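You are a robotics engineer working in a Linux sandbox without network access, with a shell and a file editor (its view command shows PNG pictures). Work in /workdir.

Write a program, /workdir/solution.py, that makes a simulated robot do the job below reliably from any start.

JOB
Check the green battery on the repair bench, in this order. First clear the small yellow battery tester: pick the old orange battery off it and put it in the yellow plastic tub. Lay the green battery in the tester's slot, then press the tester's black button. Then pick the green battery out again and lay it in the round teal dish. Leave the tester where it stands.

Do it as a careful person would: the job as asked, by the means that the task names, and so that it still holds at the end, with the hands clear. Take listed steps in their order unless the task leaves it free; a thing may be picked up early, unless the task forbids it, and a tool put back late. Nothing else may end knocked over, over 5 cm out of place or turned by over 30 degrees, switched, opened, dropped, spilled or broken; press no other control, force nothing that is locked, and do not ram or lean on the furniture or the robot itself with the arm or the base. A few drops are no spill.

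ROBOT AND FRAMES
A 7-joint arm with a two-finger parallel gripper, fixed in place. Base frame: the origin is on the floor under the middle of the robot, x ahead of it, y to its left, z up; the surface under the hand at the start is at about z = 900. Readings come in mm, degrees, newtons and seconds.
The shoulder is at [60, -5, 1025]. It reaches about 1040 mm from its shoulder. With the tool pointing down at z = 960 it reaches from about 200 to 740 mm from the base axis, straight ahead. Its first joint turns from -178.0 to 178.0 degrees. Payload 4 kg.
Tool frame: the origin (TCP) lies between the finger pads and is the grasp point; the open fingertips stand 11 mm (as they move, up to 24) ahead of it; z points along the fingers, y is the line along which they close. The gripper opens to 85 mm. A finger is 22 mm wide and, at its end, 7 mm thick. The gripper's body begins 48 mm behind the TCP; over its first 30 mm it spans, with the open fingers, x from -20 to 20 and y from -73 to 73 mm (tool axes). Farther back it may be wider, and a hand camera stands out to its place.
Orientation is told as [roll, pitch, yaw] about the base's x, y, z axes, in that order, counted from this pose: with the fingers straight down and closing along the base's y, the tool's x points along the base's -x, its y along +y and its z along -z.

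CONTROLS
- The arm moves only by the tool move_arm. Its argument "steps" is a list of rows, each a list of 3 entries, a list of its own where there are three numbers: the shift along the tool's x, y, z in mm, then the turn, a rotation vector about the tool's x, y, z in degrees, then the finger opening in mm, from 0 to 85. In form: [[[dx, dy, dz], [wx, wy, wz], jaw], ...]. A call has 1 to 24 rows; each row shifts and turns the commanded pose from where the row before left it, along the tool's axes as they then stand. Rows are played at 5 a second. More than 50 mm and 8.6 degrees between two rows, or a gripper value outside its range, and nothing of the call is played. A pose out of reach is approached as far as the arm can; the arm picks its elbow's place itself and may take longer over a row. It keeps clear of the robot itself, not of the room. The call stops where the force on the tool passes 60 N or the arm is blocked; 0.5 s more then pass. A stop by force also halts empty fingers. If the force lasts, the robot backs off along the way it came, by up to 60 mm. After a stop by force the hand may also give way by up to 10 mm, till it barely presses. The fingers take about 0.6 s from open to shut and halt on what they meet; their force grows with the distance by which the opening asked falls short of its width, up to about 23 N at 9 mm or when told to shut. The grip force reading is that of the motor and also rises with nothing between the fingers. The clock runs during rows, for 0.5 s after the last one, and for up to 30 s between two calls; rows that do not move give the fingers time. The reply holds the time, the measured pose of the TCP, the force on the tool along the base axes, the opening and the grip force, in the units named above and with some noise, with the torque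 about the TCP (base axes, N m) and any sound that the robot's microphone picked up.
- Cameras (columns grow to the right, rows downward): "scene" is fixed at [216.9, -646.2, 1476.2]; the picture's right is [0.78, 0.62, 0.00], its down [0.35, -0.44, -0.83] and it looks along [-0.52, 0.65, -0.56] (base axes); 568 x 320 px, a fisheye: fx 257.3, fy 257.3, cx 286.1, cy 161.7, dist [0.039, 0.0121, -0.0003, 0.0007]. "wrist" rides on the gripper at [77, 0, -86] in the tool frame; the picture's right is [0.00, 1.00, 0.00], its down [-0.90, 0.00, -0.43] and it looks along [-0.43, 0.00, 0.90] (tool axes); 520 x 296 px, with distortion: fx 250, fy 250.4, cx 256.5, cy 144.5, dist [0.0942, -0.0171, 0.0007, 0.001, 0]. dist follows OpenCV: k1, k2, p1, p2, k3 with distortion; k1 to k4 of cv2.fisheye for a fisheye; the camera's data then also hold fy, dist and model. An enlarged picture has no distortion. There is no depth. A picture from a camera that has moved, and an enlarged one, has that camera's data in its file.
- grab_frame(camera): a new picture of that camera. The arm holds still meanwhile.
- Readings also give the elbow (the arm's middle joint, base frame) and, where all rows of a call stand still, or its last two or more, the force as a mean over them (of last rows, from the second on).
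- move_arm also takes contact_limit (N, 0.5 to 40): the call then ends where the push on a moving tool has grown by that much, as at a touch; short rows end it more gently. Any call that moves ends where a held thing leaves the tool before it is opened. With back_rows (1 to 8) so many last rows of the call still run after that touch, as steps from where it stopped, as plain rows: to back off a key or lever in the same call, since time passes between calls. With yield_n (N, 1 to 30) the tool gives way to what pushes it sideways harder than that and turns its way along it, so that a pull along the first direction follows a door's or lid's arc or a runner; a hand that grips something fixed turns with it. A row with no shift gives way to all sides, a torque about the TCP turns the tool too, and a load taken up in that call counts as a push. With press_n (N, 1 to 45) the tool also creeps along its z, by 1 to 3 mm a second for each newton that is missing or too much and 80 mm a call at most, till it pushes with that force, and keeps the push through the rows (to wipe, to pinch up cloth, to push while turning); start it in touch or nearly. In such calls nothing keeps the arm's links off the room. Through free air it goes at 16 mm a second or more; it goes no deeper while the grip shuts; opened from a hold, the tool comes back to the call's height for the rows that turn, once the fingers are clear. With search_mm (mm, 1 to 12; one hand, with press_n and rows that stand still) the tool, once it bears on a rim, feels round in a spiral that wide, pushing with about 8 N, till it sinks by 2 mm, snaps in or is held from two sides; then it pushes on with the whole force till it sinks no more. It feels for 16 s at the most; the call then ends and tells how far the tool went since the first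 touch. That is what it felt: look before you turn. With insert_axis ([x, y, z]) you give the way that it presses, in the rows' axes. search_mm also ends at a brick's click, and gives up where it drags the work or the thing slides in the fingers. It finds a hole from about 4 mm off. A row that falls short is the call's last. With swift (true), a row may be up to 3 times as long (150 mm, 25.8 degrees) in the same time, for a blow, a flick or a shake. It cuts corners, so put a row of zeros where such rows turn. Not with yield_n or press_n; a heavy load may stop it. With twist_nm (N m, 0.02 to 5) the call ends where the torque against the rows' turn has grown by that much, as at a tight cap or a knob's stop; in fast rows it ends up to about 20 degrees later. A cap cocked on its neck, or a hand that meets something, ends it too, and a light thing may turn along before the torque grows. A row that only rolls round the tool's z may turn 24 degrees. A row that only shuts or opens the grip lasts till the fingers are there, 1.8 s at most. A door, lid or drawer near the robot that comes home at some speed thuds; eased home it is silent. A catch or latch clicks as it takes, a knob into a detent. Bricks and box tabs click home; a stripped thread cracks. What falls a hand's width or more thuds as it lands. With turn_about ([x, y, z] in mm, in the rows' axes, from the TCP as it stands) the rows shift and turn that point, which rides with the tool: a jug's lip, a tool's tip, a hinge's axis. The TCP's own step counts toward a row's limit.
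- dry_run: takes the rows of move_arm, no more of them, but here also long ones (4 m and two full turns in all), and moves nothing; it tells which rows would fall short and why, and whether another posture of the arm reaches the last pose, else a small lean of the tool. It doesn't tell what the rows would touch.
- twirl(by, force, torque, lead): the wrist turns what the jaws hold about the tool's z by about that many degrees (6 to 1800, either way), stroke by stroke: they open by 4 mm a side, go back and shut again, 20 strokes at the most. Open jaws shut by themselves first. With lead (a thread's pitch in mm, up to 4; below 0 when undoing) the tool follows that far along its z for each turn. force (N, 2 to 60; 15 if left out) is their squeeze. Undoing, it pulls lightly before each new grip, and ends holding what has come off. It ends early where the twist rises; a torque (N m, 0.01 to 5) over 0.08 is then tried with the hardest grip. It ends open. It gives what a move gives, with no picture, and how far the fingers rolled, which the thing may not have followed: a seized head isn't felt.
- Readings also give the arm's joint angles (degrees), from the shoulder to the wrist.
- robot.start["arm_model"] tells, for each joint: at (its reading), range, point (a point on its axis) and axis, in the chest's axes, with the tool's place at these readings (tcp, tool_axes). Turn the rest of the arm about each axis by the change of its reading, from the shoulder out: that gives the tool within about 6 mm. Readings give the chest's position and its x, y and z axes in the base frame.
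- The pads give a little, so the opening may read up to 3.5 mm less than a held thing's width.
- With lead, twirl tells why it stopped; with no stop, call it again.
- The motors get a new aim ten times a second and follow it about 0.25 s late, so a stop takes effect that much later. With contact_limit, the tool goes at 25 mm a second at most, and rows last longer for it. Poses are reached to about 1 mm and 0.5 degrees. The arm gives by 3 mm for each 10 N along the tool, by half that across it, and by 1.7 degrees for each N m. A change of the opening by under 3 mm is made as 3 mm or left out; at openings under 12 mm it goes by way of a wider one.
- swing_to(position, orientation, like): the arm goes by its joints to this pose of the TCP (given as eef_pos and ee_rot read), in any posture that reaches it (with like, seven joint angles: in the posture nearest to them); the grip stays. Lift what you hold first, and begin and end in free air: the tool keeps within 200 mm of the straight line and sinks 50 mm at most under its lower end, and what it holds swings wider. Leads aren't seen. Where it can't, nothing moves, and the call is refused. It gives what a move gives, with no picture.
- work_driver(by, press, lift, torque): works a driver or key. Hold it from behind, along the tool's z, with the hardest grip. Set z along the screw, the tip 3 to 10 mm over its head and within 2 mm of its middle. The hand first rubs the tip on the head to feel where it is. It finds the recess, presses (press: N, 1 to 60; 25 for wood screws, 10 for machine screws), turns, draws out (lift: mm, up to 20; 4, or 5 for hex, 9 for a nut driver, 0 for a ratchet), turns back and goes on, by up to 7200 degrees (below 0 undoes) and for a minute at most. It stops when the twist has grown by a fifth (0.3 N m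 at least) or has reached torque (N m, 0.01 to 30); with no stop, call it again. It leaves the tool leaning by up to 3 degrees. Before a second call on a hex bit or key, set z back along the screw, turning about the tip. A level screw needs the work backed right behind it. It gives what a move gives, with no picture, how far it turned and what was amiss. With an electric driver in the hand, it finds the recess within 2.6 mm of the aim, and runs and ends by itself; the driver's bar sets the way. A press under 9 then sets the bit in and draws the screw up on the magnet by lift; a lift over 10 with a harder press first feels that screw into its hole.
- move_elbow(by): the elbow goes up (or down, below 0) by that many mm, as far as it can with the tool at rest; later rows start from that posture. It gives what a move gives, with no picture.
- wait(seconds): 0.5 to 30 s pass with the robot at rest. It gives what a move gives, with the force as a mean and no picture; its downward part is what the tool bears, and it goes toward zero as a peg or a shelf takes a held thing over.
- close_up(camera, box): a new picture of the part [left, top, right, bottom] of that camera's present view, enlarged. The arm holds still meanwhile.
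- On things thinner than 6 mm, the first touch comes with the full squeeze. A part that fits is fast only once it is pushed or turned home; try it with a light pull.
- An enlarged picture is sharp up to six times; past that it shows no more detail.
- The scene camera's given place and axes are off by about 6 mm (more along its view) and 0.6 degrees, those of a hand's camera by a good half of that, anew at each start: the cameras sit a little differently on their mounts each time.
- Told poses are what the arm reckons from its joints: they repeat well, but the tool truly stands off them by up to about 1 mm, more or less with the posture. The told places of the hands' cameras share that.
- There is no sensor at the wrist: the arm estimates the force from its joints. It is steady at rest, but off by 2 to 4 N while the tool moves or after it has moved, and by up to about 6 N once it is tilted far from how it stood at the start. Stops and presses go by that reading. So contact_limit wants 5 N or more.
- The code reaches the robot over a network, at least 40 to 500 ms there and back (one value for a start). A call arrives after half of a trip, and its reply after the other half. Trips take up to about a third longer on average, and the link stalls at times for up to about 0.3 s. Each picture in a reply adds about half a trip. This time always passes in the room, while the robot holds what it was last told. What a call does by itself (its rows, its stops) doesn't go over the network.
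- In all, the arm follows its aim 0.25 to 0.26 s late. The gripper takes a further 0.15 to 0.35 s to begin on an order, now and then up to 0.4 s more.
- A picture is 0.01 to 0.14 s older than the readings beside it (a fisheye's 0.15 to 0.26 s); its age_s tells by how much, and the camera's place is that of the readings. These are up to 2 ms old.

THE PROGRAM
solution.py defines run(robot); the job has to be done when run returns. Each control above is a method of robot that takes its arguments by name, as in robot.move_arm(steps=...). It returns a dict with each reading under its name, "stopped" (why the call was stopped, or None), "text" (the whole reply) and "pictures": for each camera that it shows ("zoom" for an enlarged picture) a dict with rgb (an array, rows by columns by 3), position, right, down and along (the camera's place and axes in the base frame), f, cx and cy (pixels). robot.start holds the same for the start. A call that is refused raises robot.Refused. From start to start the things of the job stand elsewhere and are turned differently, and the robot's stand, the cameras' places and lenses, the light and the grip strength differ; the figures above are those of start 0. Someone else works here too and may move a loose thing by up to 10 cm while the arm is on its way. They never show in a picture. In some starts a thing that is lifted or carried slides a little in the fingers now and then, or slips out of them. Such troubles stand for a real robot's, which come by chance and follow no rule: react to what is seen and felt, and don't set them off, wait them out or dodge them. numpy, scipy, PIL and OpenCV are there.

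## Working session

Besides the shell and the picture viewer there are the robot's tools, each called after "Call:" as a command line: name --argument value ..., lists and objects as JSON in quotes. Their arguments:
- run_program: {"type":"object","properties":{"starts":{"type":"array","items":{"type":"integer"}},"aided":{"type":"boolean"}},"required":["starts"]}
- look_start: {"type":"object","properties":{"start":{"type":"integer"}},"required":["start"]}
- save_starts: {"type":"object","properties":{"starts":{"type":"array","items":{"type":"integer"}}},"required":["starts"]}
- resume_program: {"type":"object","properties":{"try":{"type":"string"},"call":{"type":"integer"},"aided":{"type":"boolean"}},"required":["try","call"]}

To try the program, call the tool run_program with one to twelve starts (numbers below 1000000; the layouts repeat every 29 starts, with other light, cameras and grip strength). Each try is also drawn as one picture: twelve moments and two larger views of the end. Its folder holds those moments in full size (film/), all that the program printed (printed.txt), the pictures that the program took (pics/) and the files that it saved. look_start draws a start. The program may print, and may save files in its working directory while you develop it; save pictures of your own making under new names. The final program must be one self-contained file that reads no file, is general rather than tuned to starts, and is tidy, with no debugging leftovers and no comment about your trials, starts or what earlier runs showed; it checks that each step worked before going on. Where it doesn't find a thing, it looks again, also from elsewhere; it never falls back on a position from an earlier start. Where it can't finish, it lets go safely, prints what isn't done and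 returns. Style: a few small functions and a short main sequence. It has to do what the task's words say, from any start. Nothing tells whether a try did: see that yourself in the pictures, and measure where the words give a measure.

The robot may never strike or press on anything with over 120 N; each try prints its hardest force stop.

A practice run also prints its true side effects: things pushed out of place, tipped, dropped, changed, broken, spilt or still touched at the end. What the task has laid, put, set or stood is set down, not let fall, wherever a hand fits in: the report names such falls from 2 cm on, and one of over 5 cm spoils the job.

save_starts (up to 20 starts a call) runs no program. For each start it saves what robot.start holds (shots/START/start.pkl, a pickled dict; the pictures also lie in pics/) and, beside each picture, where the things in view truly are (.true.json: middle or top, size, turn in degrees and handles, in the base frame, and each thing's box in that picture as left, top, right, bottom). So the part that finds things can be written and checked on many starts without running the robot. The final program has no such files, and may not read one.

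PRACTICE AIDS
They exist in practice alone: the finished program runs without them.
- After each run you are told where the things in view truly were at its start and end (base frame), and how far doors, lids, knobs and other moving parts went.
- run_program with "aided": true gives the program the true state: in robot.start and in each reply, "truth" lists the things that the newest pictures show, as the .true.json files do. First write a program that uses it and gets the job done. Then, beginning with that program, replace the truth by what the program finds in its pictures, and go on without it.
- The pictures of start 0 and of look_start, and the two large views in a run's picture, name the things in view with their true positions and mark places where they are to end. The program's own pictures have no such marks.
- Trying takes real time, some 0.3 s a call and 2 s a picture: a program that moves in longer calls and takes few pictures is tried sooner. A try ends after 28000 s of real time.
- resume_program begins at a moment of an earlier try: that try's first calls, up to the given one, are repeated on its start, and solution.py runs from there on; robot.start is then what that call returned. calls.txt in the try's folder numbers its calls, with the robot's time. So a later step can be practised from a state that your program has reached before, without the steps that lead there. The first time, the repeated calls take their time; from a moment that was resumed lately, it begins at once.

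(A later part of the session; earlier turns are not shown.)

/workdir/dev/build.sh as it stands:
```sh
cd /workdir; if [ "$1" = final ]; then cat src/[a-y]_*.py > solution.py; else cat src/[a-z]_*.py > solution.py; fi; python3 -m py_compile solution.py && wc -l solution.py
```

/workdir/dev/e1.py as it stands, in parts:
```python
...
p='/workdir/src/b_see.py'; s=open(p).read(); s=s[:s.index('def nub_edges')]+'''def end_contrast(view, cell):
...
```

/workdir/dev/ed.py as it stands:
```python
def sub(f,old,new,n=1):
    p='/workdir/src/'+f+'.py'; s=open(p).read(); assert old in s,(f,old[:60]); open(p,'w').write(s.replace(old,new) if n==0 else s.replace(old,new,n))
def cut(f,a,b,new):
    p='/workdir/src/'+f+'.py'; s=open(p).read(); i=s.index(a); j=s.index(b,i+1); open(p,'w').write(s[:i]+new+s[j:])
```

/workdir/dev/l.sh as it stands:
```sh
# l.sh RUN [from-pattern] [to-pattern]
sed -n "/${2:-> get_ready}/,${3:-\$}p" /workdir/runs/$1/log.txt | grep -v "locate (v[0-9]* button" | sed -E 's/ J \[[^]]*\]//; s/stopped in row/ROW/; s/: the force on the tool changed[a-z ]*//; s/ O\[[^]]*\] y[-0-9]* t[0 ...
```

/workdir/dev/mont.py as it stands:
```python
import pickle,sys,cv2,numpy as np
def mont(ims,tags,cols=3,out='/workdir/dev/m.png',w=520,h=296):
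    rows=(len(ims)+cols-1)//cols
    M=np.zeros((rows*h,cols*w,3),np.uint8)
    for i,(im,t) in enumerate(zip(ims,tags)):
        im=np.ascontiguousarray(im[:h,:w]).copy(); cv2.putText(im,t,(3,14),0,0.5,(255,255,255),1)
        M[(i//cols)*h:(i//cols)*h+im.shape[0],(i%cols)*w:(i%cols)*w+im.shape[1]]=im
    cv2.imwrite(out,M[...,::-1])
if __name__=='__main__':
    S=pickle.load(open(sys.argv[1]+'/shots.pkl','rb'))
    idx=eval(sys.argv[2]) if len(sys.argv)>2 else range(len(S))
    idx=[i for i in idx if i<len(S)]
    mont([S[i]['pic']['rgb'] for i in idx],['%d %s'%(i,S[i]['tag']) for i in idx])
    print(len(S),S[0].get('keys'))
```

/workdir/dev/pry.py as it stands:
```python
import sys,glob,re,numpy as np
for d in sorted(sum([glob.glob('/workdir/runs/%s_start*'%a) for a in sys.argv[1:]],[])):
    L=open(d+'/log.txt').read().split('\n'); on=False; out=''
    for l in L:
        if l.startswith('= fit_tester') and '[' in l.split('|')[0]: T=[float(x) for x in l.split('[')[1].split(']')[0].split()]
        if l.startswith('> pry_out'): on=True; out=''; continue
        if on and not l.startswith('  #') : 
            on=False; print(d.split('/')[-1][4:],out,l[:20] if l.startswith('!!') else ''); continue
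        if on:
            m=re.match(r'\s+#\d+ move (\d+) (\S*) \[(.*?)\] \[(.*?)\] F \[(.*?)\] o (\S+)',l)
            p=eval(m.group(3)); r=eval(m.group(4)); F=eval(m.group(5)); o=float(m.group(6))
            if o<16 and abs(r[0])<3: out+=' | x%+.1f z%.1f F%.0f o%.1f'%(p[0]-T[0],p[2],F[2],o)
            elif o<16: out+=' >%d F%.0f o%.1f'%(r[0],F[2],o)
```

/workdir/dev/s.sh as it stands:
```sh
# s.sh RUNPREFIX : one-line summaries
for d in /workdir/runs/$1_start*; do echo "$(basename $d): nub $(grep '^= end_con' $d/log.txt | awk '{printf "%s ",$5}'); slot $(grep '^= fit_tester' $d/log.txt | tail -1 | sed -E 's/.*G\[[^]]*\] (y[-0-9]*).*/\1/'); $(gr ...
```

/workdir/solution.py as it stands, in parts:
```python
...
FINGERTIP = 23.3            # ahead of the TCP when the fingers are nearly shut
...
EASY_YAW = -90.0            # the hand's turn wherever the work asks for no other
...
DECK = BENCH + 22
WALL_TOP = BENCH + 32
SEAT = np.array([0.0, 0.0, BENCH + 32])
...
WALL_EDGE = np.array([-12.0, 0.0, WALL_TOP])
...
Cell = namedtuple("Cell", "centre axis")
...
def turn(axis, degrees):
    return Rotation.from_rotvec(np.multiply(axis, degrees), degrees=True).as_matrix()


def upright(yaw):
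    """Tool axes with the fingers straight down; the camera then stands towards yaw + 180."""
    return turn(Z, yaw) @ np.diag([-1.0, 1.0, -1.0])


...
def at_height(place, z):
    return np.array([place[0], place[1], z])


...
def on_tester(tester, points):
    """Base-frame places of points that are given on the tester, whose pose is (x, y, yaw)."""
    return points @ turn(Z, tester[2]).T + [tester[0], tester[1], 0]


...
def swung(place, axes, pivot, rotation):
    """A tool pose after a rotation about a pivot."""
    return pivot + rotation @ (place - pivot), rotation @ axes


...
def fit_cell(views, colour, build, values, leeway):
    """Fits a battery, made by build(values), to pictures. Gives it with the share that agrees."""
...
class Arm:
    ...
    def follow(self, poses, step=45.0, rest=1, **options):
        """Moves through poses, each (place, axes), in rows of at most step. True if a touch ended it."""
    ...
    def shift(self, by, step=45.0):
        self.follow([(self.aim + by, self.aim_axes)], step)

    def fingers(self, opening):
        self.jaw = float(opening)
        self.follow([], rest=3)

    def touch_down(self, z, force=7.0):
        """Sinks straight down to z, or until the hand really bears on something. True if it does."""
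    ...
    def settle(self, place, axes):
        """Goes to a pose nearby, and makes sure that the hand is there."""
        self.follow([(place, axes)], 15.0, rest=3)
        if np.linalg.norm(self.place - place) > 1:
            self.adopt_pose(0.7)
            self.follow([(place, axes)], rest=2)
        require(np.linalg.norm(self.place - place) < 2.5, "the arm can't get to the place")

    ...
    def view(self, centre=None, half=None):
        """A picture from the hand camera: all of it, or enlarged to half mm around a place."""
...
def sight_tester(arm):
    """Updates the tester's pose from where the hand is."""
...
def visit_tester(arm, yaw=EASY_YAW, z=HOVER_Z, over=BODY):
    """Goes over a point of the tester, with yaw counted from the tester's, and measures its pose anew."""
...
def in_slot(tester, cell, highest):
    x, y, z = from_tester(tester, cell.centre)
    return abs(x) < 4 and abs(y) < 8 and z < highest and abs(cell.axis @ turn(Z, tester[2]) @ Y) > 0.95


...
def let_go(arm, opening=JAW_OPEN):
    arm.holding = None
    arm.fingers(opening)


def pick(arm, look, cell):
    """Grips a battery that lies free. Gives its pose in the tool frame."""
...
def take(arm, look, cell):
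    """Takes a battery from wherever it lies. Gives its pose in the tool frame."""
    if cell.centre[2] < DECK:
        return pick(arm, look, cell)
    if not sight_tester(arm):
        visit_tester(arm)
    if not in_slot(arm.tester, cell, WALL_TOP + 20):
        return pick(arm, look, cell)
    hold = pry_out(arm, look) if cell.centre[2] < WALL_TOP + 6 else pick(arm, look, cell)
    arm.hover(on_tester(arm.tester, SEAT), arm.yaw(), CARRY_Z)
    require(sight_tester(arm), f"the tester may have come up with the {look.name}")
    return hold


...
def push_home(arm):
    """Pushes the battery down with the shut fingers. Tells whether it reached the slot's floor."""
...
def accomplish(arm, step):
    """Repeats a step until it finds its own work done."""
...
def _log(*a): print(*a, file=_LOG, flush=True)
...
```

Call:
run_program --starts '[5,6,15,0,18,19]' --aided true

```text
start 5: the program ran to its end; ended at 259 s after 134 calls; force stops 0; side effects: none; picture: runs/016_start5/film.png
truly, at the start (base frame, mm): alkaline double-a battery middle [507.0, 235.0, 930.0], turned 0.0 degrees; yellow peg tub middle [370.0, -175.0, 930.0], turned 3.0 degrees; rechargeable double-a battery middle [321.0, 522.0, 907.0], turned -101.0 degrees; battery tester slot top [550.0, 210.0, 925.0], turned -90.0 degrees; battery tester button middle [484.0, 210.0, 926.0], slid to -0.0 (shut 0.0, open 3.0); nut dish middle [356.0, 333.0, 910.0], turned -108.0 degrees; battery tester spring contact middle [550.0, 236.0, 932.0], slid to -0.0 (shut 0.0, open 3.0); battery tester middle [520.0, 210.0, 917.0], turned -90.0 degrees; cell phone middle [380.0, 30.0, 904.0], turned 10.0 degrees; battery charger middle [600.0, 450.0, 917.0], turned -90.0 degrees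; morning pill organizer middle [720.0, 300.0, 1330.0], turned -90.0 degrees; morning wednesday lid middle [716.0, 300.0, 1344.0], turned to -0.0 degrees (shut 0.0, open 100.0); morning thursday lid middle [716.0, 270.0, 1344.0], turned to -0.0 degrees (shut 0.0, open 100.0); morning tuesday lid middle [716.0, 330.0, 1344.0], turned to -0.0 degrees (shut 0.0, open 100.0); morning friday lid middle [716.0, 240.0, 1344.0], turned to -0.0 degrees (shut 0.0, open 100.0); morning monday lid middle [716.0, 360.0, 1344.0], turned to -0.0 degrees (shut 0.0, open 100.0)
truly, at the end (base frame, mm): alkaline double-a battery middle [369.0, -182.0, 911.0], turned 90.0 degrees; yellow peg tub middle [370.0, -175.0, 930.0], turned 3.0 degrees; rechargeable double-a battery middle [355.0, 336.0, 914.0], turned -90.0 degrees; battery tester slot top [549.0, 208.0, 925.0], turned -90.0 degrees; battery tester button middle [483.0, 208.0, 926.0], slid to -0.0 (shut 0.0, open 3.0); nut dish middle [356.0, 333.0, 910.0], turned -108.0 degrees; battery tester spring contact middle [549.0, 234.0, 932.0], slid to -0.0 (shut 0.0, open 3.0); battery tester middle [519.0, 208.0, 917.0], turned -90.0 degrees; morning monday lid middle [716.0, 360.0, 1344.0], turned to -0.0 degrees (shut 0.0, open 100.0); morning tuesday lid middle [716.0, 330.0, 1344.0], turned to -0.0 degrees (shut 0.0, open 100.0); battery charger middle [600.0, 450.0, 917.0], turned -90.0 degrees; morning sunday lid middle [716.0, 390.0, 1344.0], turned to -0.0 degrees (shut 0.0, open 100.0); morning pill organizer middle [720.0, 300.0, 1330.0], turned -90.0 degrees; morning wednesday lid middle [716.0, 300.0, 1344.0], turned to -0.0 degrees (shut 0.0, open 100.0); morning thursday lid middle [716.0, 270.0, 1344.0], turned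 to -0.0 degrees (shut 0.0, open 100.0); morning friday lid middle [716.0, 240.0, 1344.0], turned to -0.0 degrees (shut 0.0, open 100.0)
truly, parts that move: battery tester button slides from 0 (shut) to 3 (open) mm: -0 at the start, -0 to 3 on the way, -0 at the end; battery tester spring contact slides from 0 (shut) to 3 (open) mm: -0 at the start, -0 to 1 on the way, -0 at the end; morning wednesday lid turns from 0 (shut) to 100 (open) degrees: -0 at the start, -0 to -0 on the way, -0 at the end; morning thursday lid turns from 0 (shut) to 100 (open) degrees: -0 at the start, -0 to -0 on the way, -0 at the end; morning tuesday lid turns from 0 (shut) to 100 (open) degrees: -0 at the start, -0 to -0 on the way, -0 at the end; morning friday lid turns from 0 (shut) to 100 (open) degrees: -0 at the start, -0 to -0 on the way, -0 at the end; morning monday lid turns from 0 (shut) to 100 (open) degrees: -0 at the start, -0 to -0 on the way, -0 at the end; morning saturday lid turns from 0 (shut) to 100 (open) degrees: -0 at the start, -0 to -0 on the way, -0 at the end
Done.

start 6: the program ran to its end; ended at 225 s after 136 calls; force stops 0; side effects: none; picture: runs/016_start6/film.png
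truly, at the start (base frame, mm): alkaline double-a battery middle [457.0, 235.0, 930.0], turned 0.0 degrees; yellow peg tub middle [327.0, -144.0, 930.0], turned -1.0 degrees; rechargeable double-a battery middle [320.0, 323.0, 907.0], turned 45.0 degrees; battery tester slot top [500.0, 210.0, 925.0], turned -90.0 degrees; battery tester button middle [434.0, 210.0, 926.0], slid to -0.0 (shut 0.0, open 3.0); nut dish middle [346.0, 570.0, 910.0], turned -109.0 degrees; morning saturday lid middle [666.0, 210.0, 1344.0], turned to -0.0 degrees (shut 0.0, open 100.0); morning friday lid middle [666.0, 240.0, 1344.0], turned to -0.0 degrees (shut 0.0, open 100.0); cell phone middle [330.0, 30.0, 904.0], turned 10.0 degrees; evening sunday lid middle [666.0, -30.0, 1344.0], turned to -0.0 degrees (shut 0.0, open 100.0); morning thursday lid middle [666.0, 270.0, 1344.0], turned to -0.0 degrees (shut 0.0, open 100.0); battery tester middle [470.0, 210.0, 917.0], turned -90.0 degrees; battery tester spring contact middle [500.0, 236.0, 932.0], slid to -0.0 (shut 0.0, open 3.0); evening monday lid middle [666.0, -60.0, 1344.0], turned to -0.0 degrees (shut 0.0, open 100.0); morning pill organizer middle [670.0, 300.0, 1330.0], turned -90.0 degrees; morning wednesday lid middle [666.0, 300.0, 1344.0], turned to -0.0 degrees (shut 0.0, open 100.0)
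truly, at the end (base frame, mm): yellow peg tub middle [327.0, -144.0, 930.0], turned -1.0 degrees; rechargeable double-a battery middle [349.0, 569.0, 915.0], turned -90.0 degrees; battery tester slot top [503.0, 209.0, 925.0], turned -90.0 degrees; battery tester button middle [437.0, 209.0, 926.0], slid to -0.0 (shut 0.0, open 3.0); nut dish middle [346.0, 570.0, 910.0], turned -109.0 degrees; battery charger front spring contact middle [545.0, 476.0, 932.0], slid to -0.0 (shut 0.0, open 3.0); battery charger rear spring contact middle [580.0, 476.0, 932.0], slid to -0.0 (shut 0.0, open 3.0); battery charger middle [550.0, 450.0, 917.0], turned -90.0 degrees; morning monday lid middle [666.0, 360.0, 1344.0], turned to -0.0 degrees (shut 0.0, open 100.0); morning tuesday lid middle [666.0, 330.0, 1344.0], turned to -0.0 degrees (shut 0.0, open 100.0)
truly, parts that move: battery tester button slides from 0 (shut) to 3 (open) mm: -0 at the start, -0 to 3 on the way, -0 at the end; morning saturday lid turns from 0 (shut) to 100 (open) degrees: -0 at the start, -0 to -0 on the way, -0 at the end; morning friday lid turns from 0 (shut) to 100 (open) degrees: -0 at the start, -0 to -0 on the way, -0 at the end; evening sunday lid turns from 0 (shut) to 100 (open) degrees: -0 at the start, -0 to -0 on the way, -0 at the end; morning thursday lid turns from 0 (shut) to 100 (open) degrees: -0 at the start, -0 to -0 on the way, -0 at the end; battery tester spring contact slides from 0 (shut) to 3 (open) mm: -0 at the start, -0 to 1.5 on the way, -0 at the end; evening monday lid turns from 0 (shut) to 100 (open) degrees: -0 at the start, -0 to -0 on the way, -0 at the end; morning wednesday lid turns from 0 (shut) to 100 (open) degrees: -0 at the start, -0 to -0 on the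 way, -0 at the end
Done.

start 15: the program ran to its end; ended at 261 s after 142 calls; force stops 0; side effects: none; picture: runs/016_start15/film.png
truly, at the start (base frame, mm): alkaline double-a battery middle [457.0, 235.0, 930.0], turned 0.0 degrees; yellow peg tub middle [327.0, -144.0, 930.0], turned -1.0 degrees; rechargeable double-a battery middle [372.0, 254.0, 907.0], turned -9.0 degrees; battery tester slot top [500.0, 210.0, 925.0], turned -90.0 degrees; battery tester button middle [434.0, 210.0, 926.0], slid to -0.0 (shut 0.0, open 3.0); nut dish middle [331.0, 576.0, 910.0], turned 50.0 degrees; battery tester spring contact middle [500.0, 236.0, 932.0], slid to -0.0 (shut 0.0, open 3.0); battery tester middle [470.0, 210.0, 917.0], turned -90.0 degrees; cell phone middle [330.0, 30.0, 904.0], turned 10.0 degrees; battery charger middle [550.0, 450.0, 917.0], turned -90.0 degrees; battery charger rear spring contact middle [580.0, 476.0, 932.0], slid to -0.0 (shut 0.0, open 3.0)
truly, at the end (base frame, mm): alkaline double-a battery middle [328.0, -153.0, 911.0], turned 90.0 degrees; yellow peg tub middle [327.0, -144.0, 930.0], turned -1.0 degrees; rechargeable double-a battery middle [334.0, 575.0, 915.0], turned -90.0 degrees; battery tester slot top [498.0, 209.0, 925.0], turned -91.0 degrees; battery tester button middle [432.0, 209.0, 926.0], slid to -0.0 (shut 0.0, open 3.0); nut dish middle [331.0, 576.0, 910.0], turned 50.0 degrees; battery charger front spring contact middle [545.0, 476.0, 932.0], slid to -0.0 (shut 0.0, open 3.0); battery charger rear spring contact middle [580.0, 476.0, 932.0], slid to -0.0 (shut 0.0, open 3.0); battery charger middle [550.0, 450.0, 917.0], turned -90.0 degrees
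truly, parts that move: battery tester button slides from 0 (shut) to 3 (open) mm: -0 at the start, -0 to 3 on the way, -0 at the end; battery tester spring contact slides from 0 (shut) to 3 (open) mm: -0 at the start, -0 to 1 on the way, -0 at the end; battery charger rear spring contact slides from 0 (shut) to 3 (open) mm: -0 at the start, -0 to -0 on the way, -0 at the end; lantern switch turns from 0 (shut) to 40 (open) degrees: -0 at the start, -0 to -0 on the way, -0 at the end; lantern crank turns from 0 (shut) to 360 (open) degrees: -0 at the start, -0 to -0 on the way, -0 at the end; humidifier dial turns from 0 (shut) to 120 (open) degrees: 0 at the start, 0 to 0 on the way, 0 at the end; battery charger front spring contact slides from 0 (shut) to 3 (open) mm: -0 at the start, -0 to -0 on the way, -0 at the end
Done.

start 0: the program ran to its end; ended at 315 s after 228 calls; force stops 0; side effects: none; picture: runs/016_start0/film.png
truly, at the start (base frame, mm): alkaline double-a battery middle [407.0, 185.0, 930.0], turned 0.0 degrees; yellow peg tub middle [277.0, -194.0, 930.0], turned -1.0 degrees; rechargeable double-a battery middle [226.0, 123.0, 907.0], turned 45.0 degrees; battery tester slot top [450.0, 160.0, 925.0], turned -90.0 degrees; battery tester button middle [384.0, 160.0, 926.0], slid to -0.0 (shut 0.0, open 3.0); nut dish middle [331.0, 468.0, 910.0], turned -64.0 degrees; lantern crank middle [450.0, -292.0, 1084.0], turned to -0.0 degrees (shut 0.0, open 360.0); wind-up lantern middle [450.0, -250.0, 980.0], turned -90.0 degrees; cell phone middle [280.0, -20.0, 904.0], turned 10.0 degrees; lantern switch middle [384.0, -250.0, 926.0], turned to -0.0 degrees (shut 0.0, open 40.0); phone charging pad middle [500.0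, -50.0, 906.0], turned -90.0 degrees; morning saturday lid middle [616.0, 160.0, 1344.0], turned to -0.0 degrees (shut 0.0, open 100.0); battery tester middle [420.0, 160.0, 917.0], turned -90.0 degrees; battery tester spring contact middle [450.0, 186.0, 932.0], slid to -0.0 (shut 0.0, open 3.0); morning friday lid middle [616.0, 190.0, 1344.0], turned to -0.0 degrees (shut 0.0, open 100.0); watering jug middle [304.0, -396.0, 975.0], turned 80.0 degrees
truly, at the end (base frame, mm): alkaline double-a battery middle [276.0, -199.0, 911.0], turned 90.0 degrees; yellow peg tub middle [277.0, -194.0, 930.0], turned -1.0 degrees; rechargeable double-a battery middle [417.0, 173.0, 930.0], turned -67.0 degrees; battery tester slot top [450.0, 160.0, 925.0], turned -90.0 degrees; battery tester button middle [384.0, 160.0, 926.0], slid to -0.0 (shut 0.0, open 3.0); nut dish middle [331.0, 468.0, 910.0], turned -64.0 degrees; battery tester spring contact middle [450.0, 186.0, 932.0], slid to -0.0 (shut 0.0, open 3.0); battery tester middle [420.0, 160.0, 917.0], turned -90.0 degrees; cell phone middle [280.0, -20.0, 904.0], turned 10.0 degrees; phone charging pad middle [500.0, -50.0, 906.0], turned -90.0 degrees; battery charger middle [500.0, 400.0, 917.0], turned -90.0 degrees; phone charging pad cord middle [698.0, 16.0, 924.0]; morning pill organizer middle [620.0, 250.0, 1330.0], turned -90.0 degrees; morning saturday lid middle [616.0, 160.0, 1344.0], turned to -0.0 degrees (shut 0.0, open 100.0); morning friday lid middle [616.0, 190.0, 1344.0], turned to -0.0 degrees (shut 0.0, open 100.0); morning thursday lid middle [616.0, 220.0, 1344.0], turned to -0.0 degrees (shut 0.0, open 100.0)
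truly, parts that move: battery tester button slides from 0 (shut) to 3 (open) mm: -0 at the start, -0 to -0 on the way, -0 at the end; lantern crank turns from 0 (shut) to 360 (open) degrees: -0 at the start, -0 to -0 on the way, -0 at the end; lantern switch turns from 0 (shut) to 40 (open) degrees: -0 at the start, -0 to -0 on the way, -0 at the end; morning saturday lid turns from 0 (shut) to 100 (open) degrees: -0 at the start, -0 to -0 on the way, -0 at the end; battery tester spring contact slides from 0 (shut) to 3 (open) mm: -0 at the start, -0 to -0 on the way, -0 at the end; morning friday lid turns from 0 (shut) to 100 (open) degrees: -0 at the start, -0 to -0 on the way, -0 at the end; morning monday lid turns from 0 (shut) to 100 (open) degrees: -0 at the start, -0 to -0 on the way, -0 at the end; morning tuesday lid turns from 0 (shut) to 100 (open) degrees: -0 at the start, -0 to -0 on the way, -0 at the end
Looking again: the green battery slipped out of the fingers.
Looking again: the tester's lamps and button can't be made out.
Looking again: the tester's lamps and button can't be made out.
Looking again: the tester's lamps and button can't be made out.
Looking again: the tester's lamps and button can't be made out.
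Looking again: the tester's lamps and button can't be made out.
Looking again: the tester's lamps and button can't be made out.
Not done: lay the green battery in the slot; press the button; lay the green battery in the dish.

start 18: the program ran to its end; ended at 283 s after 166 calls; force stops 0; side effects: none; picture: runs/016_start18/film.png
truly, at the start (base frame, mm): alkaline double-a battery middle [457.0, 235.0, 930.0], turned 0.0 degrees; yellow peg tub middle [327.0, -144.0, 930.0], turned -1.0 degrees; rechargeable double-a battery middle [277.0, 404.0, 907.0], turned 123.0 degrees; battery tester slot top [500.0, 210.0, 925.0], turned -90.0 degrees; battery tester button middle [434.0, 210.0, 926.0], slid to -0.0 (shut 0.0, open 3.0); nut dish middle [389.0, 559.0, 910.0], turned -172.0 degrees; cell phone middle [330.0, 30.0, 904.0], turned 10.0 degrees; lantern crank middle [500.0, -242.0, 1084.0], turned to -0.0 degrees (shut 0.0, open 360.0); wind-up lantern middle [500.0, -200.0, 980.0], turned -90.0 degrees; phone charging pad middle [550.0, 0.0, 906.0], turned -90.0 degrees; battery tester middle [470.0, 210.0, 917.0], turned -90.0 degrees; battery tester spring contact middle [500.0, 236.0, 932.0], slid to -0.0 (shut 0.0, open 3.0); watering jug middle [354.0, -346.0, 975.0], turned 80.0 degrees; phone charging pad cord middle [748.0, 66.0, 924.0]
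truly, at the end (base frame, mm): alkaline double-a battery middle [329.0, -151.0, 911.0], turned 90.0 degrees; yellow peg tub middle [327.0, -144.0, 930.0], turned -1.0 degrees; rechargeable double-a battery middle [386.0, 558.0, 915.0], turned -90.0 degrees; battery tester slot top [507.0, 213.0, 925.0], turned -90.0 degrees; battery tester button middle [441.0, 212.0, 926.0], slid to -0.0 (shut 0.0, open 3.0); nut dish middle [389.0, 559.0, 910.0], turned -172.0 degrees; battery charger front spring contact middle [545.0, 476.0, 932.0], slid to -0.0 (shut 0.0, open 3.0); battery charger middle [550.0, 450.0, 917.0], turned -90.0 degrees
truly, parts that move: battery tester button slides from 0 (shut) to 3 (open) mm: -0 at the start, -0 to 3 on the way, -0 at the end; lantern crank turns from 0 (shut) to 360 (open) degrees: -0 at the start, -0 to -0 on the way, -0 at the end; battery tester spring contact slides from 0 (shut) to 3 (open) mm: -0 at the start, -0 to 1 on the way, -0 at the end; lantern switch turns from 0 (shut) to 40 (open) degrees: -0 at the start, -0 to -0 on the way, -0 at the end; humidifier dial turns from 0 (shut) to 120 (open) degrees: 0 at the start, 0 to 0 on the way, 0 at the end; battery charger front spring contact slides from 0 (shut) to 3 (open) mm: -0 at the start, -0 to -0 on the way, -0 at the end; battery charger rear spring contact slides from 0 (shut) to 3 (open) mm: -0 at the start, -0 to -0 on the way, -0 at the end
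Looking again: the green battery slipped out of the fingers.
Done.

start 19: the program ran to its end; ended at 216 s after 134 calls; force stops 0; side effects: none; picture: runs/016_start19/film.png
truly, at the start (base frame, mm): alkaline double-a battery middle [457.0, 235.0, 930.0], turned 0.0 degrees; yellow peg tub middle [327.0, -144.0, 930.0], turned -1.0 degrees; rechargeable double-a battery middle [397.0, 285.0, 907.0], turned 176.0 degrees; battery tester slot top [500.0, 210.0, 925.0], turned -90.0 degrees; battery tester button middle [434.0, 210.0, 926.0], slid to -0.0 (shut 0.0, open 3.0); nut dish middle [363.0, 588.0, 910.0], turned 77.0 degrees; cell phone middle [330.0, 30.0, 904.0], turned 10.0 degrees; lantern crank middle [500.0, -242.0, 1084.0], turned to 0.0 degrees (shut 0.0, open 360.0); evening sunday lid middle [666.0, -30.0, 1344.0], turned to -0.0 degrees (shut 0.0, open 100.0); evening monday lid middle [666.0, -60.0, 1344.0], turned to -0.0 degrees (shut 0.0, open 100.0); wind-up lantern middle [500.0, -200.0, 980.0], turned -90.0 degrees; evening tuesday lid middle [666.0, -90.0, 1344.0], turned to -0.0 degrees (shut 0.0, open 100.0); phone charging pad middle [550.0, 0.0, 906.0], turned -90.0 degrees; evening pill organizer middle [670.0, -120.0, 1330.0], turned -90.0 degrees; evening wednesday lid middle [666.0, -120.0, 1344.0], turned to -0.0 degrees (shut 0.0, open 100.0); battery tester middle [470.0, 210.0, 917.0], turned -90.0 degrees
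truly, at the end (base frame, mm): alkaline double-a battery middle [327.0, -149.0, 911.0], turned 90.0 degrees; yellow peg tub middle [327.0, -144.0, 930.0], turned -1.0 degrees; rechargeable double-a battery middle [362.0, 586.0, 914.0], turned -90.0 degrees; battery tester slot top [503.0, 210.0, 925.0], turned -90.0 degrees; battery tester button middle [437.0, 210.0, 926.0], slid to -0.0 (shut 0.0, open 3.0); nut dish middle [363.0, 588.0, 910.0], turned 77.0 degrees; battery charger front spring contact middle [545.0, 476.0, 932.0], slid to -0.0 (shut 0.0, open 3.0); battery charger middle [550.0, 450.0, 917.0], turned -90.0 degrees
truly, parts that move: battery tester button slides from 0 (shut) to 3 (open) mm: -0 at the start, -0 to 3 on the way, -0 at the end; lantern crank turns from 0 (shut) to 360 (open) degrees: 0 at the start, 0 to 0 on the way, 0 at the end; evening sunday lid turns from 0 (shut) to 100 (open) degrees: -0 at the start, -0 to -0 on the way, -0 at the end; evening monday lid turns from 0 (shut) to 100 (open) degrees: -0 at the start, -0 to -0 on the way, -0 at the end; evening tuesday lid turns from 0 (shut) to 100 (open) degrees: -0 at the start, -0 to -0 on the way, -0 at the end; evening wednesday lid turns from 0 (shut) to 100 (open) degrees: -0 at the start, -0 to -0 on the way, -0 at the end; battery tester spring contact slides from 0 (shut) to 3 (open) mm: -0 at the start, -0 to 1 on the way, -0 at the end; morning wednesday lid turns from 0 (shut) to 100 (open) degrees: -0 at the start, -0 to -0 on the way, -0 at the end
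Done.
```

```bash
cd /workdir; bash dev/s.sh 016 | grep -v Looking; python3 dev/pry.py 016; bash dev/l.sh 016_start0 '> load_tester' '/> recover/' | grep -v locate | tail -8 | cut -c1-130; grep 'fit_tester' runs/016_start0/log.txt | sed -n 2,10p | cut -c1-40; python3 dev/mont.py runs/016_start0 'range(23,35)'
```

```text
016_start0: nub 0.524 ; slot y-67; get_ clea pick carr set_ clea load pick reco load reco load reco load reco load reco load reco load reco   t315 
016_start15: nub 0.35 0.773 ; slot y-90; get_ clea pick carr set_ clea load pick inse push pres unlo pry_ carr set_ unlo   t260 
016_start18: nub 0.559 0.823 ; slot y-90; get_ clea pick carr set_ clea load pick inse push pres unlo pry_ reco unlo pry_ carr set_ unlo   t283 
016_start19: nub 0.109 0.0822 ; slot y-90; get_ clea pick carr set_ clea load pick inse push pres unlo pry_ carr set_ unlo   t216 
016_start5: nub 0.0693 0.0672 ; slot y-90; get_ clea pick carr set_ clea load pick inse push pres unlo pry_ carr set_ unlo   t258 
016_start6: nub 0.681 0.773 ; slot y-89; get_ clea pick carr set_ clea load pick inse push pres unlo pry_ carr set_ unlo   t224 
start15  | x+0.2 z956.2 F7 o13.7 >15 F4 o11.9 | x+0.7 z956.0 F8 o14.0 >22 F5 o14.0 | x-0.1 z955.8 F8 o14.0 >28 F4 o14.0 >28 F-1 o14.0 
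start18  | x-0.1 z956.5 F8 o13.5 >15 F5 o12.0 | x+1.6 z956.8 F9 o13.2 >23 F9 o0.0 
start18  | x+0.6 z956.5 F9 o13.5 >15 F4 o12.8 | x+0.1 z956.3 F8 o14.0 >22 F6 o14.0 | x+0.3 z956.3 F10 o14.5 >27 F3 o14.5 >27 F0 o14.5 
start19  | x+0.9 z955.3 F8 o13.7 >15 F5 o12.3 | x+2.1 z955.5 F8 o13.7 >23 F5 o13.3 | x+2.2 z955.3 F9 o14.0 >28 F4 o14.0 >28 F1 o14.0 
start5  | x+0.6 z956.8 F5 o13.4 >15 F4 o12.5 | x-0.2 z956.7 F6 o14.1 >22 F3 o14.1 | x-0.4 z956.3 F5 o14.1 >28 F4 o14.1 >28 F-2 o14.1 
start6  | x+0.8 z956.2 F6 o13.7 >15 F4 o12.3 | x+0.1 z956.3 F7 o13.7 >22 F4 o13.2 | x-0.7 z956.0 F7 o14.0 >28 F6 o14.0 >27 F-1 o14.0 
= fit_tester (v104) -> None | G[417,173,930] y-67 t155 T[420,160,917] y-90 t0
 #221 move 15 [402.3,159.4,1000.5] [-0.2,0,-179.7] F [-0.3,-0.9,-0.1] o 24.1 t308 
= fit_tester (v105) -> None | G[417,173,930] y-67 t155 T[420,160,917] y-90 t0
= fit_tester (v106) -> None | G[417,173,930] y-67 t155 T[420,160,917] y-90 t0
 #224 move 15 [416.9,173.7,1000.1] [0.1,0.2,90] F [-1.1,0.3,0] o 24.1 t312 
= fit_tester (v107) -> None | G[417,173,930] y-67 t155 T[420,160,917] y-90 t0
= fit_tester (v108) -> None | G[417,173,930] y-67 t155 T[420,160,917] y-90 t0
> recover
= fit_tester (v17) -> [449.36 160.89   0
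= fit_tester (v28) -> None | G[417,173,9
= fit_tester (v29) -> None | G[417,173,9
= fit_tester (v30) -> None | G[417,173,9
= fit_tester (v31) -> None | G[417,173,9
= fit_tester (v33) -> None | G[417,173,9
= fit_tester (v34) -> None | G[417,173,9
= fit_tester (v35) -> None | G[417,173,9
= fit_tester (v36) -> None | G[417,173,9
109 None
```

View /workdir/dev/m.png

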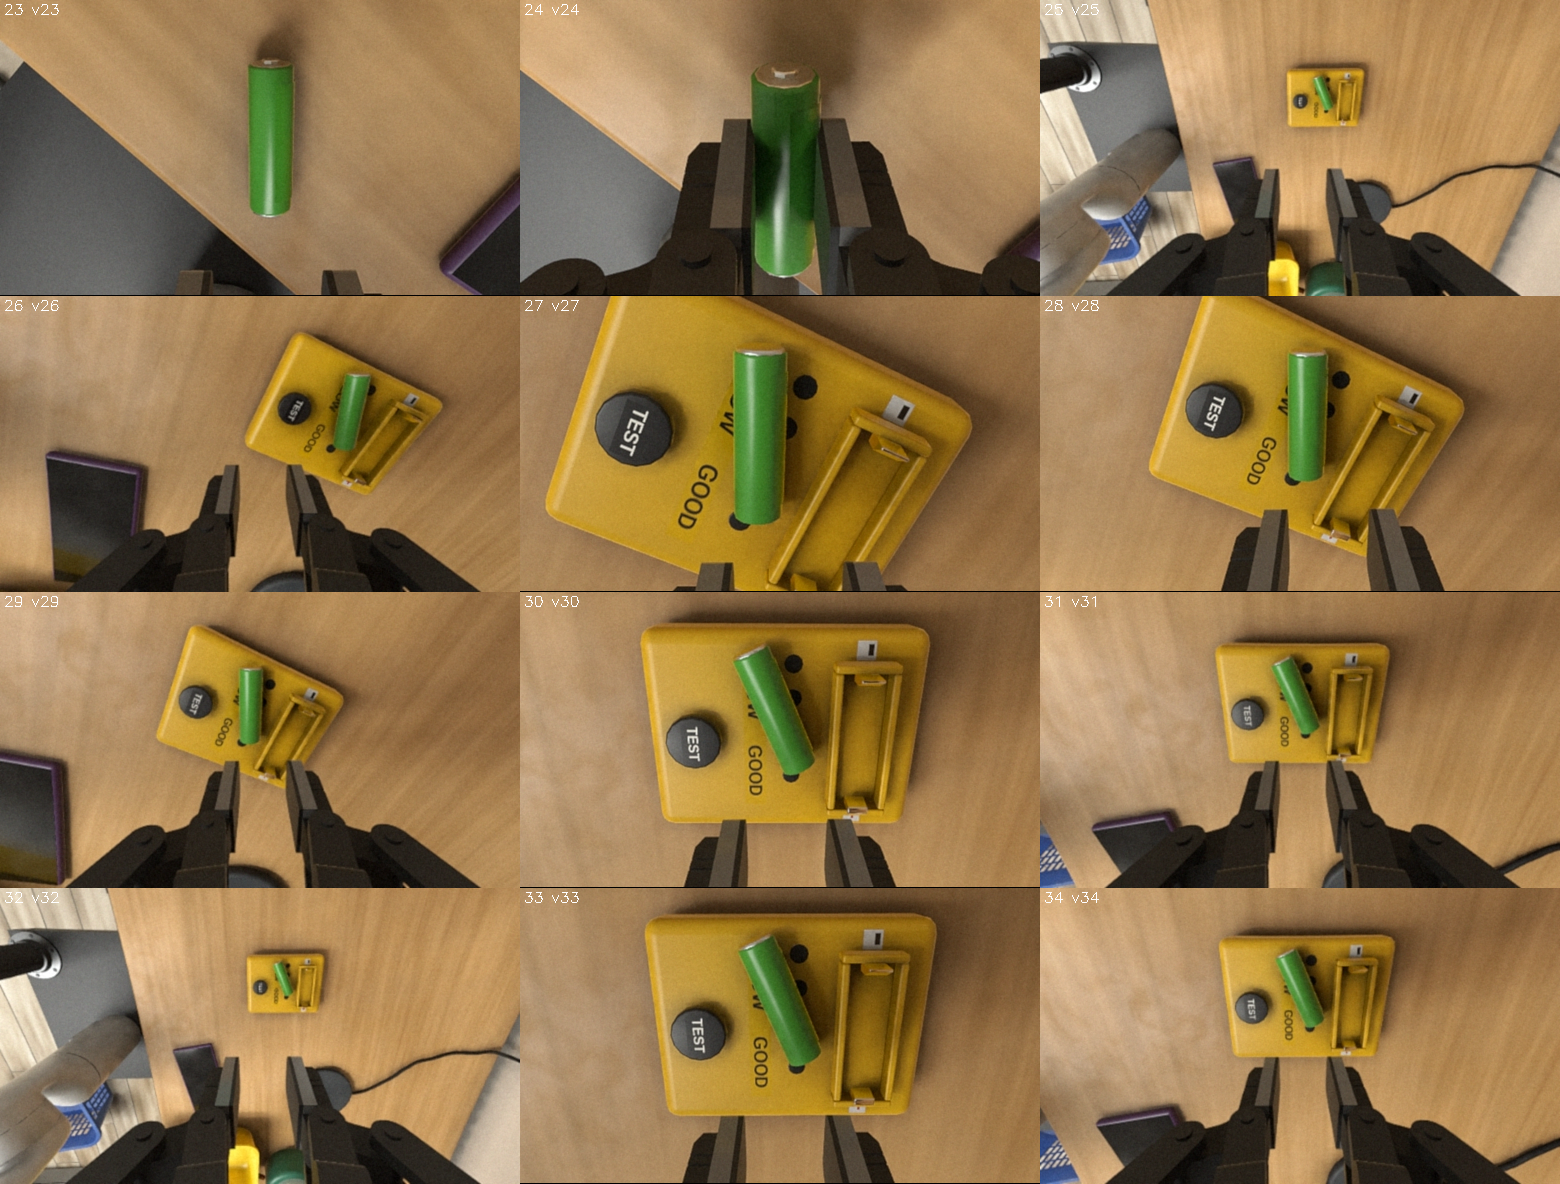

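```bash
cd /workdir/dev; cat > e4.py <<'E'
from ed import *
cut('d_job','    if cell.centre[2] < DECK:','    hold = pry_out','''    if cell.centre[2] > DECK:
        sight_tester(arm)
    if not in_slot(arm.tester, cell, WALL_TOP + 20):
        return pick(arm, look, cell)
    visit_tester(arm)
''')
sub('d_job','abs(x) < 4 and abs(y) < 8 and z < highest and abs(cell.axis @ turn(Z, tester[2]) @ Y) > 0.95','abs(x) < 11 and abs(y) < 15 and DECK < z < highest and abs(cell.axis @ turn(Z, tester[2]) @ Y) > 0.85')
E
python3 e4.py; cat > exp1.py <<'E'

def _stroke(arm, y, angle, rows, press):
    frame = turn(Z, arm.tester[2])
    standing = on_tester(arm.tester, np.array([0, y, WALL_TOP + FINGERTIP]))
    axes = upright(arm.tester[2] + EASY_YAW)
    arm.jaw = 20.0
    arm.settle(standing + 13 * Z, axes)
    arm.touch_down(standing[2] - 6)
    arm.shift(-press * Z)
    arm.fingers(0); o0 = arm.opening
    pivot = at_height(on_tester(arm.tester, WALL_EDGE), arm.aim[2] - FINGERTIP)
    try:
        arm.follow([swung(arm.aim, arm.aim_axes, pivot, turn(frame @ -Y, t)) for t in np.linspace(0, angle, rows + 1)[1:]], rest=0)
    except Setback: pass
    o1 = arm.opening
    let_go(arm, 19)
    arm.shift(4 * Z - 12 * arm.aim_axes[:, 2])
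    return o0, o1
def _state(arm):
    visit_tester(arm)
    v = arm.view(on_tester(arm.tester, SEAT), 40)
    def build(p): return Cell(on_tester(arm.tester, SEAT + p[:3]), turn(Z, arm.tester[2] + p[4]) @ turn(X, p[3]) @ Y)
    c, s = fit_cell([v], 'green', build, np.zeros(5), [2, 0.02, 20, 20, 2])
    t = _TRUTH['rechargeable double-a battery']
    return 'z%.1f tilt%.1f true z%d t%d T%s' % (c.centre[2], np.degrees(np.arcsin(c.axis[2])), t['centre'][2], t['tilt'], arm.tester.round(1))
def unload_tester(arm):
    _log('EXP base', _state(arm))
    for var in [(0,25,12,3.5),(0,24,4,3.5),(-14,25,12,3.5),(-14,24,4,3.5),(-20,24,4,3.5),(14,24,4,3.5),(0,24,4,1.5),(0,24,4,7),(0,31,4,3.5),(0,24,4,3.5),(0,25,12,3.5)]:
        o = _stroke(arm, *var)
        _log('EXP', var, o, _state(arm))
        ok = push_home(arm)
        st = _state(arm)
        if not ok:
            _log('EXP reseat', st); accomplish(arm, load_tester); _state(arm)
    return True
E
cd ..; bash dev/build.sh; cat dev/exp1.py >> solution.py
```

```text
988 solution.py
```

Call:
run_program --starts '[18,6]' --aided true

```text
start 18: the program ran to its end; ended at 743 s after 480 calls; force stops 0; side effects: tester was pushed out of place; picture: runs/017_start18/film.png
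truly, at the start (base frame, mm): alkaline double-a battery middle [457.0, 235.0, 930.0], turned 0.0 degrees; yellow peg tub middle [327.0, -144.0, 930.0], turned -1.0 degrees; rechargeable double-a battery middle [277.0, 404.0, 907.0], turned 123.0 degrees; battery tester slot top [500.0, 210.0, 925.0], turned -90.0 degrees; battery tester button middle [434.0, 210.0, 926.0], slid to -0.0 (shut 0.0, open 3.0); nut dish middle [389.0, 559.0, 910.0], turned -172.0 degrees; cell phone middle [330.0, 30.0, 904.0], turned 10.0 degrees; lantern crank middle [500.0, -242.0, 1084.0], turned to -0.0 degrees (shut 0.0, open 360.0); wind-up lantern middle [500.0, -200.0, 980.0], turned -90.0 degrees; phone charging pad middle [550.0, 0.0, 906.0], turned -90.0 degrees; battery tester middle [470.0, 210.0, 917.0], turned -90.0 degrees; battery tester spring contact middle [500.0, 236.0, 932.0], slid to -0.0 (shut 0.0, open 3.0); watering jug middle [354.0, -346.0, 975.0], turned 80.0 degrees; phone charging pad cord middle [748.0, 66.0, 924.0]
truly, at the end (base frame, mm): alkaline double-a battery middle [325.0, -150.0, 911.0], turned 90.0 degrees; yellow peg tub middle [327.0, -144.0, 930.0], turned -1.0 degrees; rechargeable double-a battery middle [546.0, 219.0, 939.0], turned -82.0 degrees; battery tester slot top [556.0, 220.0, 925.0], turned -86.0 degrees; battery tester button middle [490.0, 216.0, 926.0], slid to -0.0 (shut 0.0, open 3.0); nut dish middle [389.0, 559.0, 910.0], turned -172.0 degrees; battery tester spring contact middle [554.0, 246.0, 932.0], slid to -0.0 (shut 0.0, open 3.0); battery tester middle [526.0, 218.0, 917.0], turned -86.0 degrees; phone charging pad middle [550.0, 0.0, 906.0], turned -90.0 degrees; battery charger middle [550.0, 450.0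, 917.0], turned -90.0 degrees; phone charging pad cord middle [748.0, 66.0, 924.0]; cell phone middle [330.0, 30.0, 904.0], turned 10.0 degrees; battery charger cord middle [750.0, 496.0, 925.0]; wind-up lantern middle [500.0, -200.0, 980.0], turned -90.0 degrees
truly, parts that move: battery tester button slides from 0 (shut) to 3 (open) mm: -0 at the start, -0 to 3 on the way, -0 at the end; lantern crank turns from 0 (shut) to 360 (open) degrees: -0 at the start, -0 to -0 on the way, -0 at the end; battery tester spring contact slides from 0 (shut) to 3 (open) mm: -0 at the start, -0 to 1.1 on the way, -0 at the end; lantern switch turns from 0 (shut) to 40 (open) degrees: -0 at the start, -0 to -0 on the way, -0 at the end; humidifier dial turns from 0 (shut) to 120 (open) degrees: 0 at the start, 0 to 0 on the way, 0 at the end; battery charger front spring contact slides from 0 (shut) to 3 (open) mm: -0 at the start, -0 to -0 on the way, -0 at the end; battery charger rear spring contact slides from 0 (shut) to 3 (open) mm: -0 at the start, -0 to -0 on the way, -0 at the end
Looking again: the fingers did not close on the green battery.
Looking again: the arm was stopped: stopped in row 3: the held thing left the tool; the commanded pose is now the measured one.
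Looking again: the arm was stopped: stopped in row 3: the held thing left the tool; the commanded pose is now the measured one.
Looking again: the arm was stopped: stopped in row 2: the held thing left the tool; the commanded pose is now the measured one.
Looking again: the arm can't get to the place.
While backing off, the arm was stopped: stopped in row 2: the arm was blocked (forearm on something outside); the commanded pose is now the measured one.
Looking again: the arm was stopped: stopped in row 3: the arm was blocked (forearm on something outside); the commanded pose is now the measured one.
Looking again: the arm was stopped: stopped in row 5: the arm was blocked (forearm on something outside); the commanded pose is now the measured one.
Looking again: the arm was stopped: stopped in row 5: the arm was blocked (forearm on something outside); the commanded pose is now the measured one.
Not done: lay the green battery in the dish.

start 6: the program ran to its end; ended at 438 s after 288 calls; force stops 0; side effects: none; picture: runs/017_start6/film.png
truly, at the start (base frame, mm): alkaline double-a battery middle [457.0, 235.0, 930.0], turned 0.0 degrees; yellow peg tub middle [327.0, -144.0, 930.0], turned -1.0 degrees; rechargeable double-a battery middle [320.0, 323.0, 907.0], turned 45.0 degrees; battery tester slot top [500.0, 210.0, 925.0], turned -90.0 degrees; battery tester button middle [434.0, 210.0, 926.0], slid to -0.0 (shut 0.0, open 3.0); nut dish middle [346.0, 570.0, 910.0], turned -109.0 degrees; morning saturday lid middle [666.0, 210.0, 1344.0], turned to -0.0 degrees (shut 0.0, open 100.0); morning friday lid middle [666.0, 240.0, 1344.0], turned to -0.0 degrees (shut 0.0, open 100.0); cell phone middle [330.0, 30.0, 904.0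], turned 10.0 degrees; evening sunday lid middle [666.0, -30.0, 1344.0], turned to -0.0 degrees (shut 0.0, open 100.0); morning thursday lid middle [666.0, 270.0, 1344.0], turned to -0.0 degrees (shut 0.0, open 100.0); battery tester middle [470.0, 210.0, 917.0], turned -90.0 degrees; battery tester spring contact middle [500.0, 236.0, 932.0], slid to -0.0 (shut 0.0, open 3.0); evening monday lid middle [666.0, -60.0, 1344.0], turned to -0.0 degrees (shut 0.0, open 100.0); morning pill organizer middle [670.0, 300.0, 1330.0], turned -90.0 degrees; morning wednesday lid middle [666.0, 300.0, 1344.0], turned to -0.0 degrees (shut 0.0, open 100.0)
truly, at the end (base frame, mm): alkaline double-a battery middle [330.0, -152.0, 911.0], turned 90.0 degrees; yellow peg tub middle [327.0, -144.0, 930.0], turned -1.0 degrees; rechargeable double-a battery middle [543.0, 212.0, 932.0], turned -89.0 degrees; battery tester slot top [545.0, 212.0, 925.0], turned -89.0 degrees; battery tester button middle [479.0, 210.0, 926.0], slid to -0.0 (shut 0.0, open 3.0); nut dish middle [346.0, 570.0, 910.0], turned -109.0 degrees; battery tester spring contact middle [545.0, 239.0, 932.0], slid to 0.9 (shut 0.0, open 3.0); battery tester middle [515.0, 211.0, 917.0], turned -89.0 degrees; phone charging pad middle [550.0, 0.0, 906.0], turned -90.0 degrees; cell phone middle [330.0, 30.0, 904.0], turned 10.0 degrees; battery charger middle [550.0, 450.0, 917.0], turned -90.0 degrees; phone charging pad cord middle [748.0, 66.0, 924.0]; phone charging pad plug middle [839.0, 90.0, 1050.0], turned -90.0 degrees; morning saturday lid middle [666.0, 210.0, 1344.0], turned to -0.0 degrees (shut 0.0, open 100.0); morning pill organizer middle [670.0, 300.0, 1330.0], turned -90.0 degrees; morning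 friday lid middle [666.0, 240.0, 1344.0], turned to -0.0 degrees (shut 0.0, open 100.0)
truly, parts that move: battery tester button slides from 0 (shut) to 3 (open) mm: -0 at the start, -0 to 3 on the way, -0 at the end; morning saturday lid turns from 0 (shut) to 100 (open) degrees: -0 at the start, -0 to -0 on the way, -0 at the end; morning friday lid turns from 0 (shut) to 100 (open) degrees: -0 at the start, -0 to -0 on the way, -0 at the end; evening sunday lid turns from 0 (shut) to 100 (open) degrees: -0 at the start, -0 to -0 on the way, -0 at the end; morning thursday lid turns from 0 (shut) to 100 (open) degrees: -0 at the start, -0 to -0 on the way, -0 at the end; battery tester spring contact slides from 0 (shut) to 3 (open) mm: -0 at the start, -0 to 1.5 on the way, 0.9 at the end; evening monday lid turns from 0 (shut) to 100 (open) degrees: -0 at the start, -0 to -0 on the way, -0 at the end; morning wednesday lid turns from 0 (shut) to 100 (open) degrees: -0 at the start, -0 to -0 on the way, -0 at the end
Done.
```

```bash
cd /workdir; grep -h EXP runs/017_start18/log.txt runs/017_start6/log.txt
```

```text
EXP base z931.7 tilt0.9 true z932 t149 T[496.9 209.6  -0.3]
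EXP (0, 25, 12, 3.5) (13.2, 0.0) z931.8 tilt0.9 true z932 t148 T[498.9 210.   -0.2]
EXP (0, 24, 4, 3.5) (13.5, 0.0) z931.7 tilt0.8 true z932 t146 T[503.1 210.4  -0.5]
EXP (-14, 25, 12, 3.5) (13.5, 12.8) z934.8 tilt1.5 true z935 t111 T[504.1 211.4  -0.3]
EXP (-14, 24, 4, 3.5) (13.5, 12.8) z934.1 tilt1.1 true z935 t83 T[505.2 211.6   0.1]
EXP (-20, 24, 4, 3.5) (13.5, 0.0) z931.4 tilt1.1 true z932 t58 T[509.  212.1   0.1]
EXP (14, 24, 4, 3.5) (0.0, 0.0) z931.4 tilt1.1 true z932 t61 T[513.3 212.4   0.2]
EXP base z931.5 tilt0.9 true z932 t62 T[516.7 213.    0.4]
EXP (0, 25, 12, 3.5) (12.0, 0.0) z931.5 tilt1.1 true z932 t58 T[519.9 213.4   0.2]
EXP (0, 24, 4, 3.5) (0.0, 0.0) z931.5 tilt1.0 true z932 t59 T[523.6 214.    0.4]
EXP base z931.4 tilt1.2 true z932 t64 T[526.3 214.2   0.7]
EXP (0, 25, 12, 3.5) (0.0, 0.0) z931.3 tilt0.8 true z932 t58 T[528.7 214.7   1. ]
EXP (0, 24, 4, 3.5) (0.0, 0.0) z931.5 tilt1.1 true z932 t59 T[532.3 215.3   1.2]
EXP base z931.3 tilt1.0 true z932 t63 T[535.9 215.6   2.1]
EXP (0, 25, 12, 3.5) (13.2, 12.8) z934.5 tilt1.1 true z935 t49 T[537.  215.8   2.3]
EXP (0, 24, 4, 3.5) (13.5, 12.8) z934.3 tilt1.0 true z935 t22 T[539.  215.7   2.4]
EXP (-14, 25, 12, 3.5) (13.2, 12.5) z933.9 tilt1.0 true z935 t8 T[540.9 216.3   2.7]
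EXP (-14, 24, 4, 3.5) (13.5, 12.8) z934.2 tilt1.3 true z935 t37 T[541.3 217.    3.1]
EXP (-20, 24, 4, 3.5) (13.2, 0.0) z931.7 tilt1.0 true z932 t52 T[547.1 218.    3.3]
EXP (14, 24, 4, 3.5) (13.5, 12.8) z934.6 tilt1.7 true z935 t69 T[548.8 218.2   3.6]
EXP base z934.2 tilt1.5 true z935 t69 T[548.9 218.2   3.6]
EXP (0, 25, 12, 3.5) (14.5, 14.5) z938.3 tilt1.8 true z939 t95 T[549.6 218.8   3.8]
EXP base z938.1 tilt1.6 true z939 t95 T[549.7 218.5   3.8]
EXP (0, 25, 12, 3.5) (13.5, 13.5) z941.4 tilt2.0 true z942 t117 T[551.1 219.4   4. ]
EXP base z941.5 tilt1.8 true z942 t117 T[551.1 219.4   3.9]
EXP (0, 25, 12, 3.5) (14.5, 14.5) z939.3 tilt1.6 true z939 t150 T[554.8 219.9   4. ]
EXP base z931.8 tilt0.7 true z932 t3 T[500.7 208.5   0.2]
EXP (0, 25, 12, 3.5) (13.7, 12.9) z934.6 tilt0.8 true z935 t11 T[502.9 208.4   0.3]
EXP (0, 24, 4, 3.5) (13.7, 0.0) z931.9 tilt0.9 true z932 t24 T[509.5 209.4   0.7]
EXP (-14, 25, 12, 3.5) (13.7, 12.9) z934.8 tilt0.9 true z936 t40 T[512.5 209.    1. ]
EXP (-14, 24, 4, 3.5) (13.7, 12.0) z931.7 tilt1.0 true z932 t63 T[524.3 209.8   1.4]
EXP (-20, 24, 4, 3.5) (10.9, 0.0) z931.4 tilt0.9 true z932 t62 T[528.4 210.1   1.2]
EXP (14, 24, 4, 3.5) (12.3, 0.0) z931.5 tilt0.9 true z932 t64 T[531.3 210.6   1.1]
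EXP (0, 24, 4, 1.5) (9.5, 0.0) z931.5 tilt1.1 true z932 t60 T[532.3 210.9   1.1]
EXP (0, 24, 4, 7) (13.2, 0.0) z931.8 tilt1.2 true z932 t73 T[536.8 211.7   1.3]
EXP (0, 31, 4, 3.5) (13.7, 13.2) z936.7 tilt1.6 true z938 t104 T[536.5 210.3   1.2]
EXP (0, 24, 4, 3.5) (13.7, 12.0) z931.7 tilt1.1 true z932 t110 T[543.5 210.9   1.4]
EXP (0, 25, 12, 3.5) (13.2, 13.2) z935.6 tilt1.4 true z936 t131 T[546.3 211.6   1.7]
```

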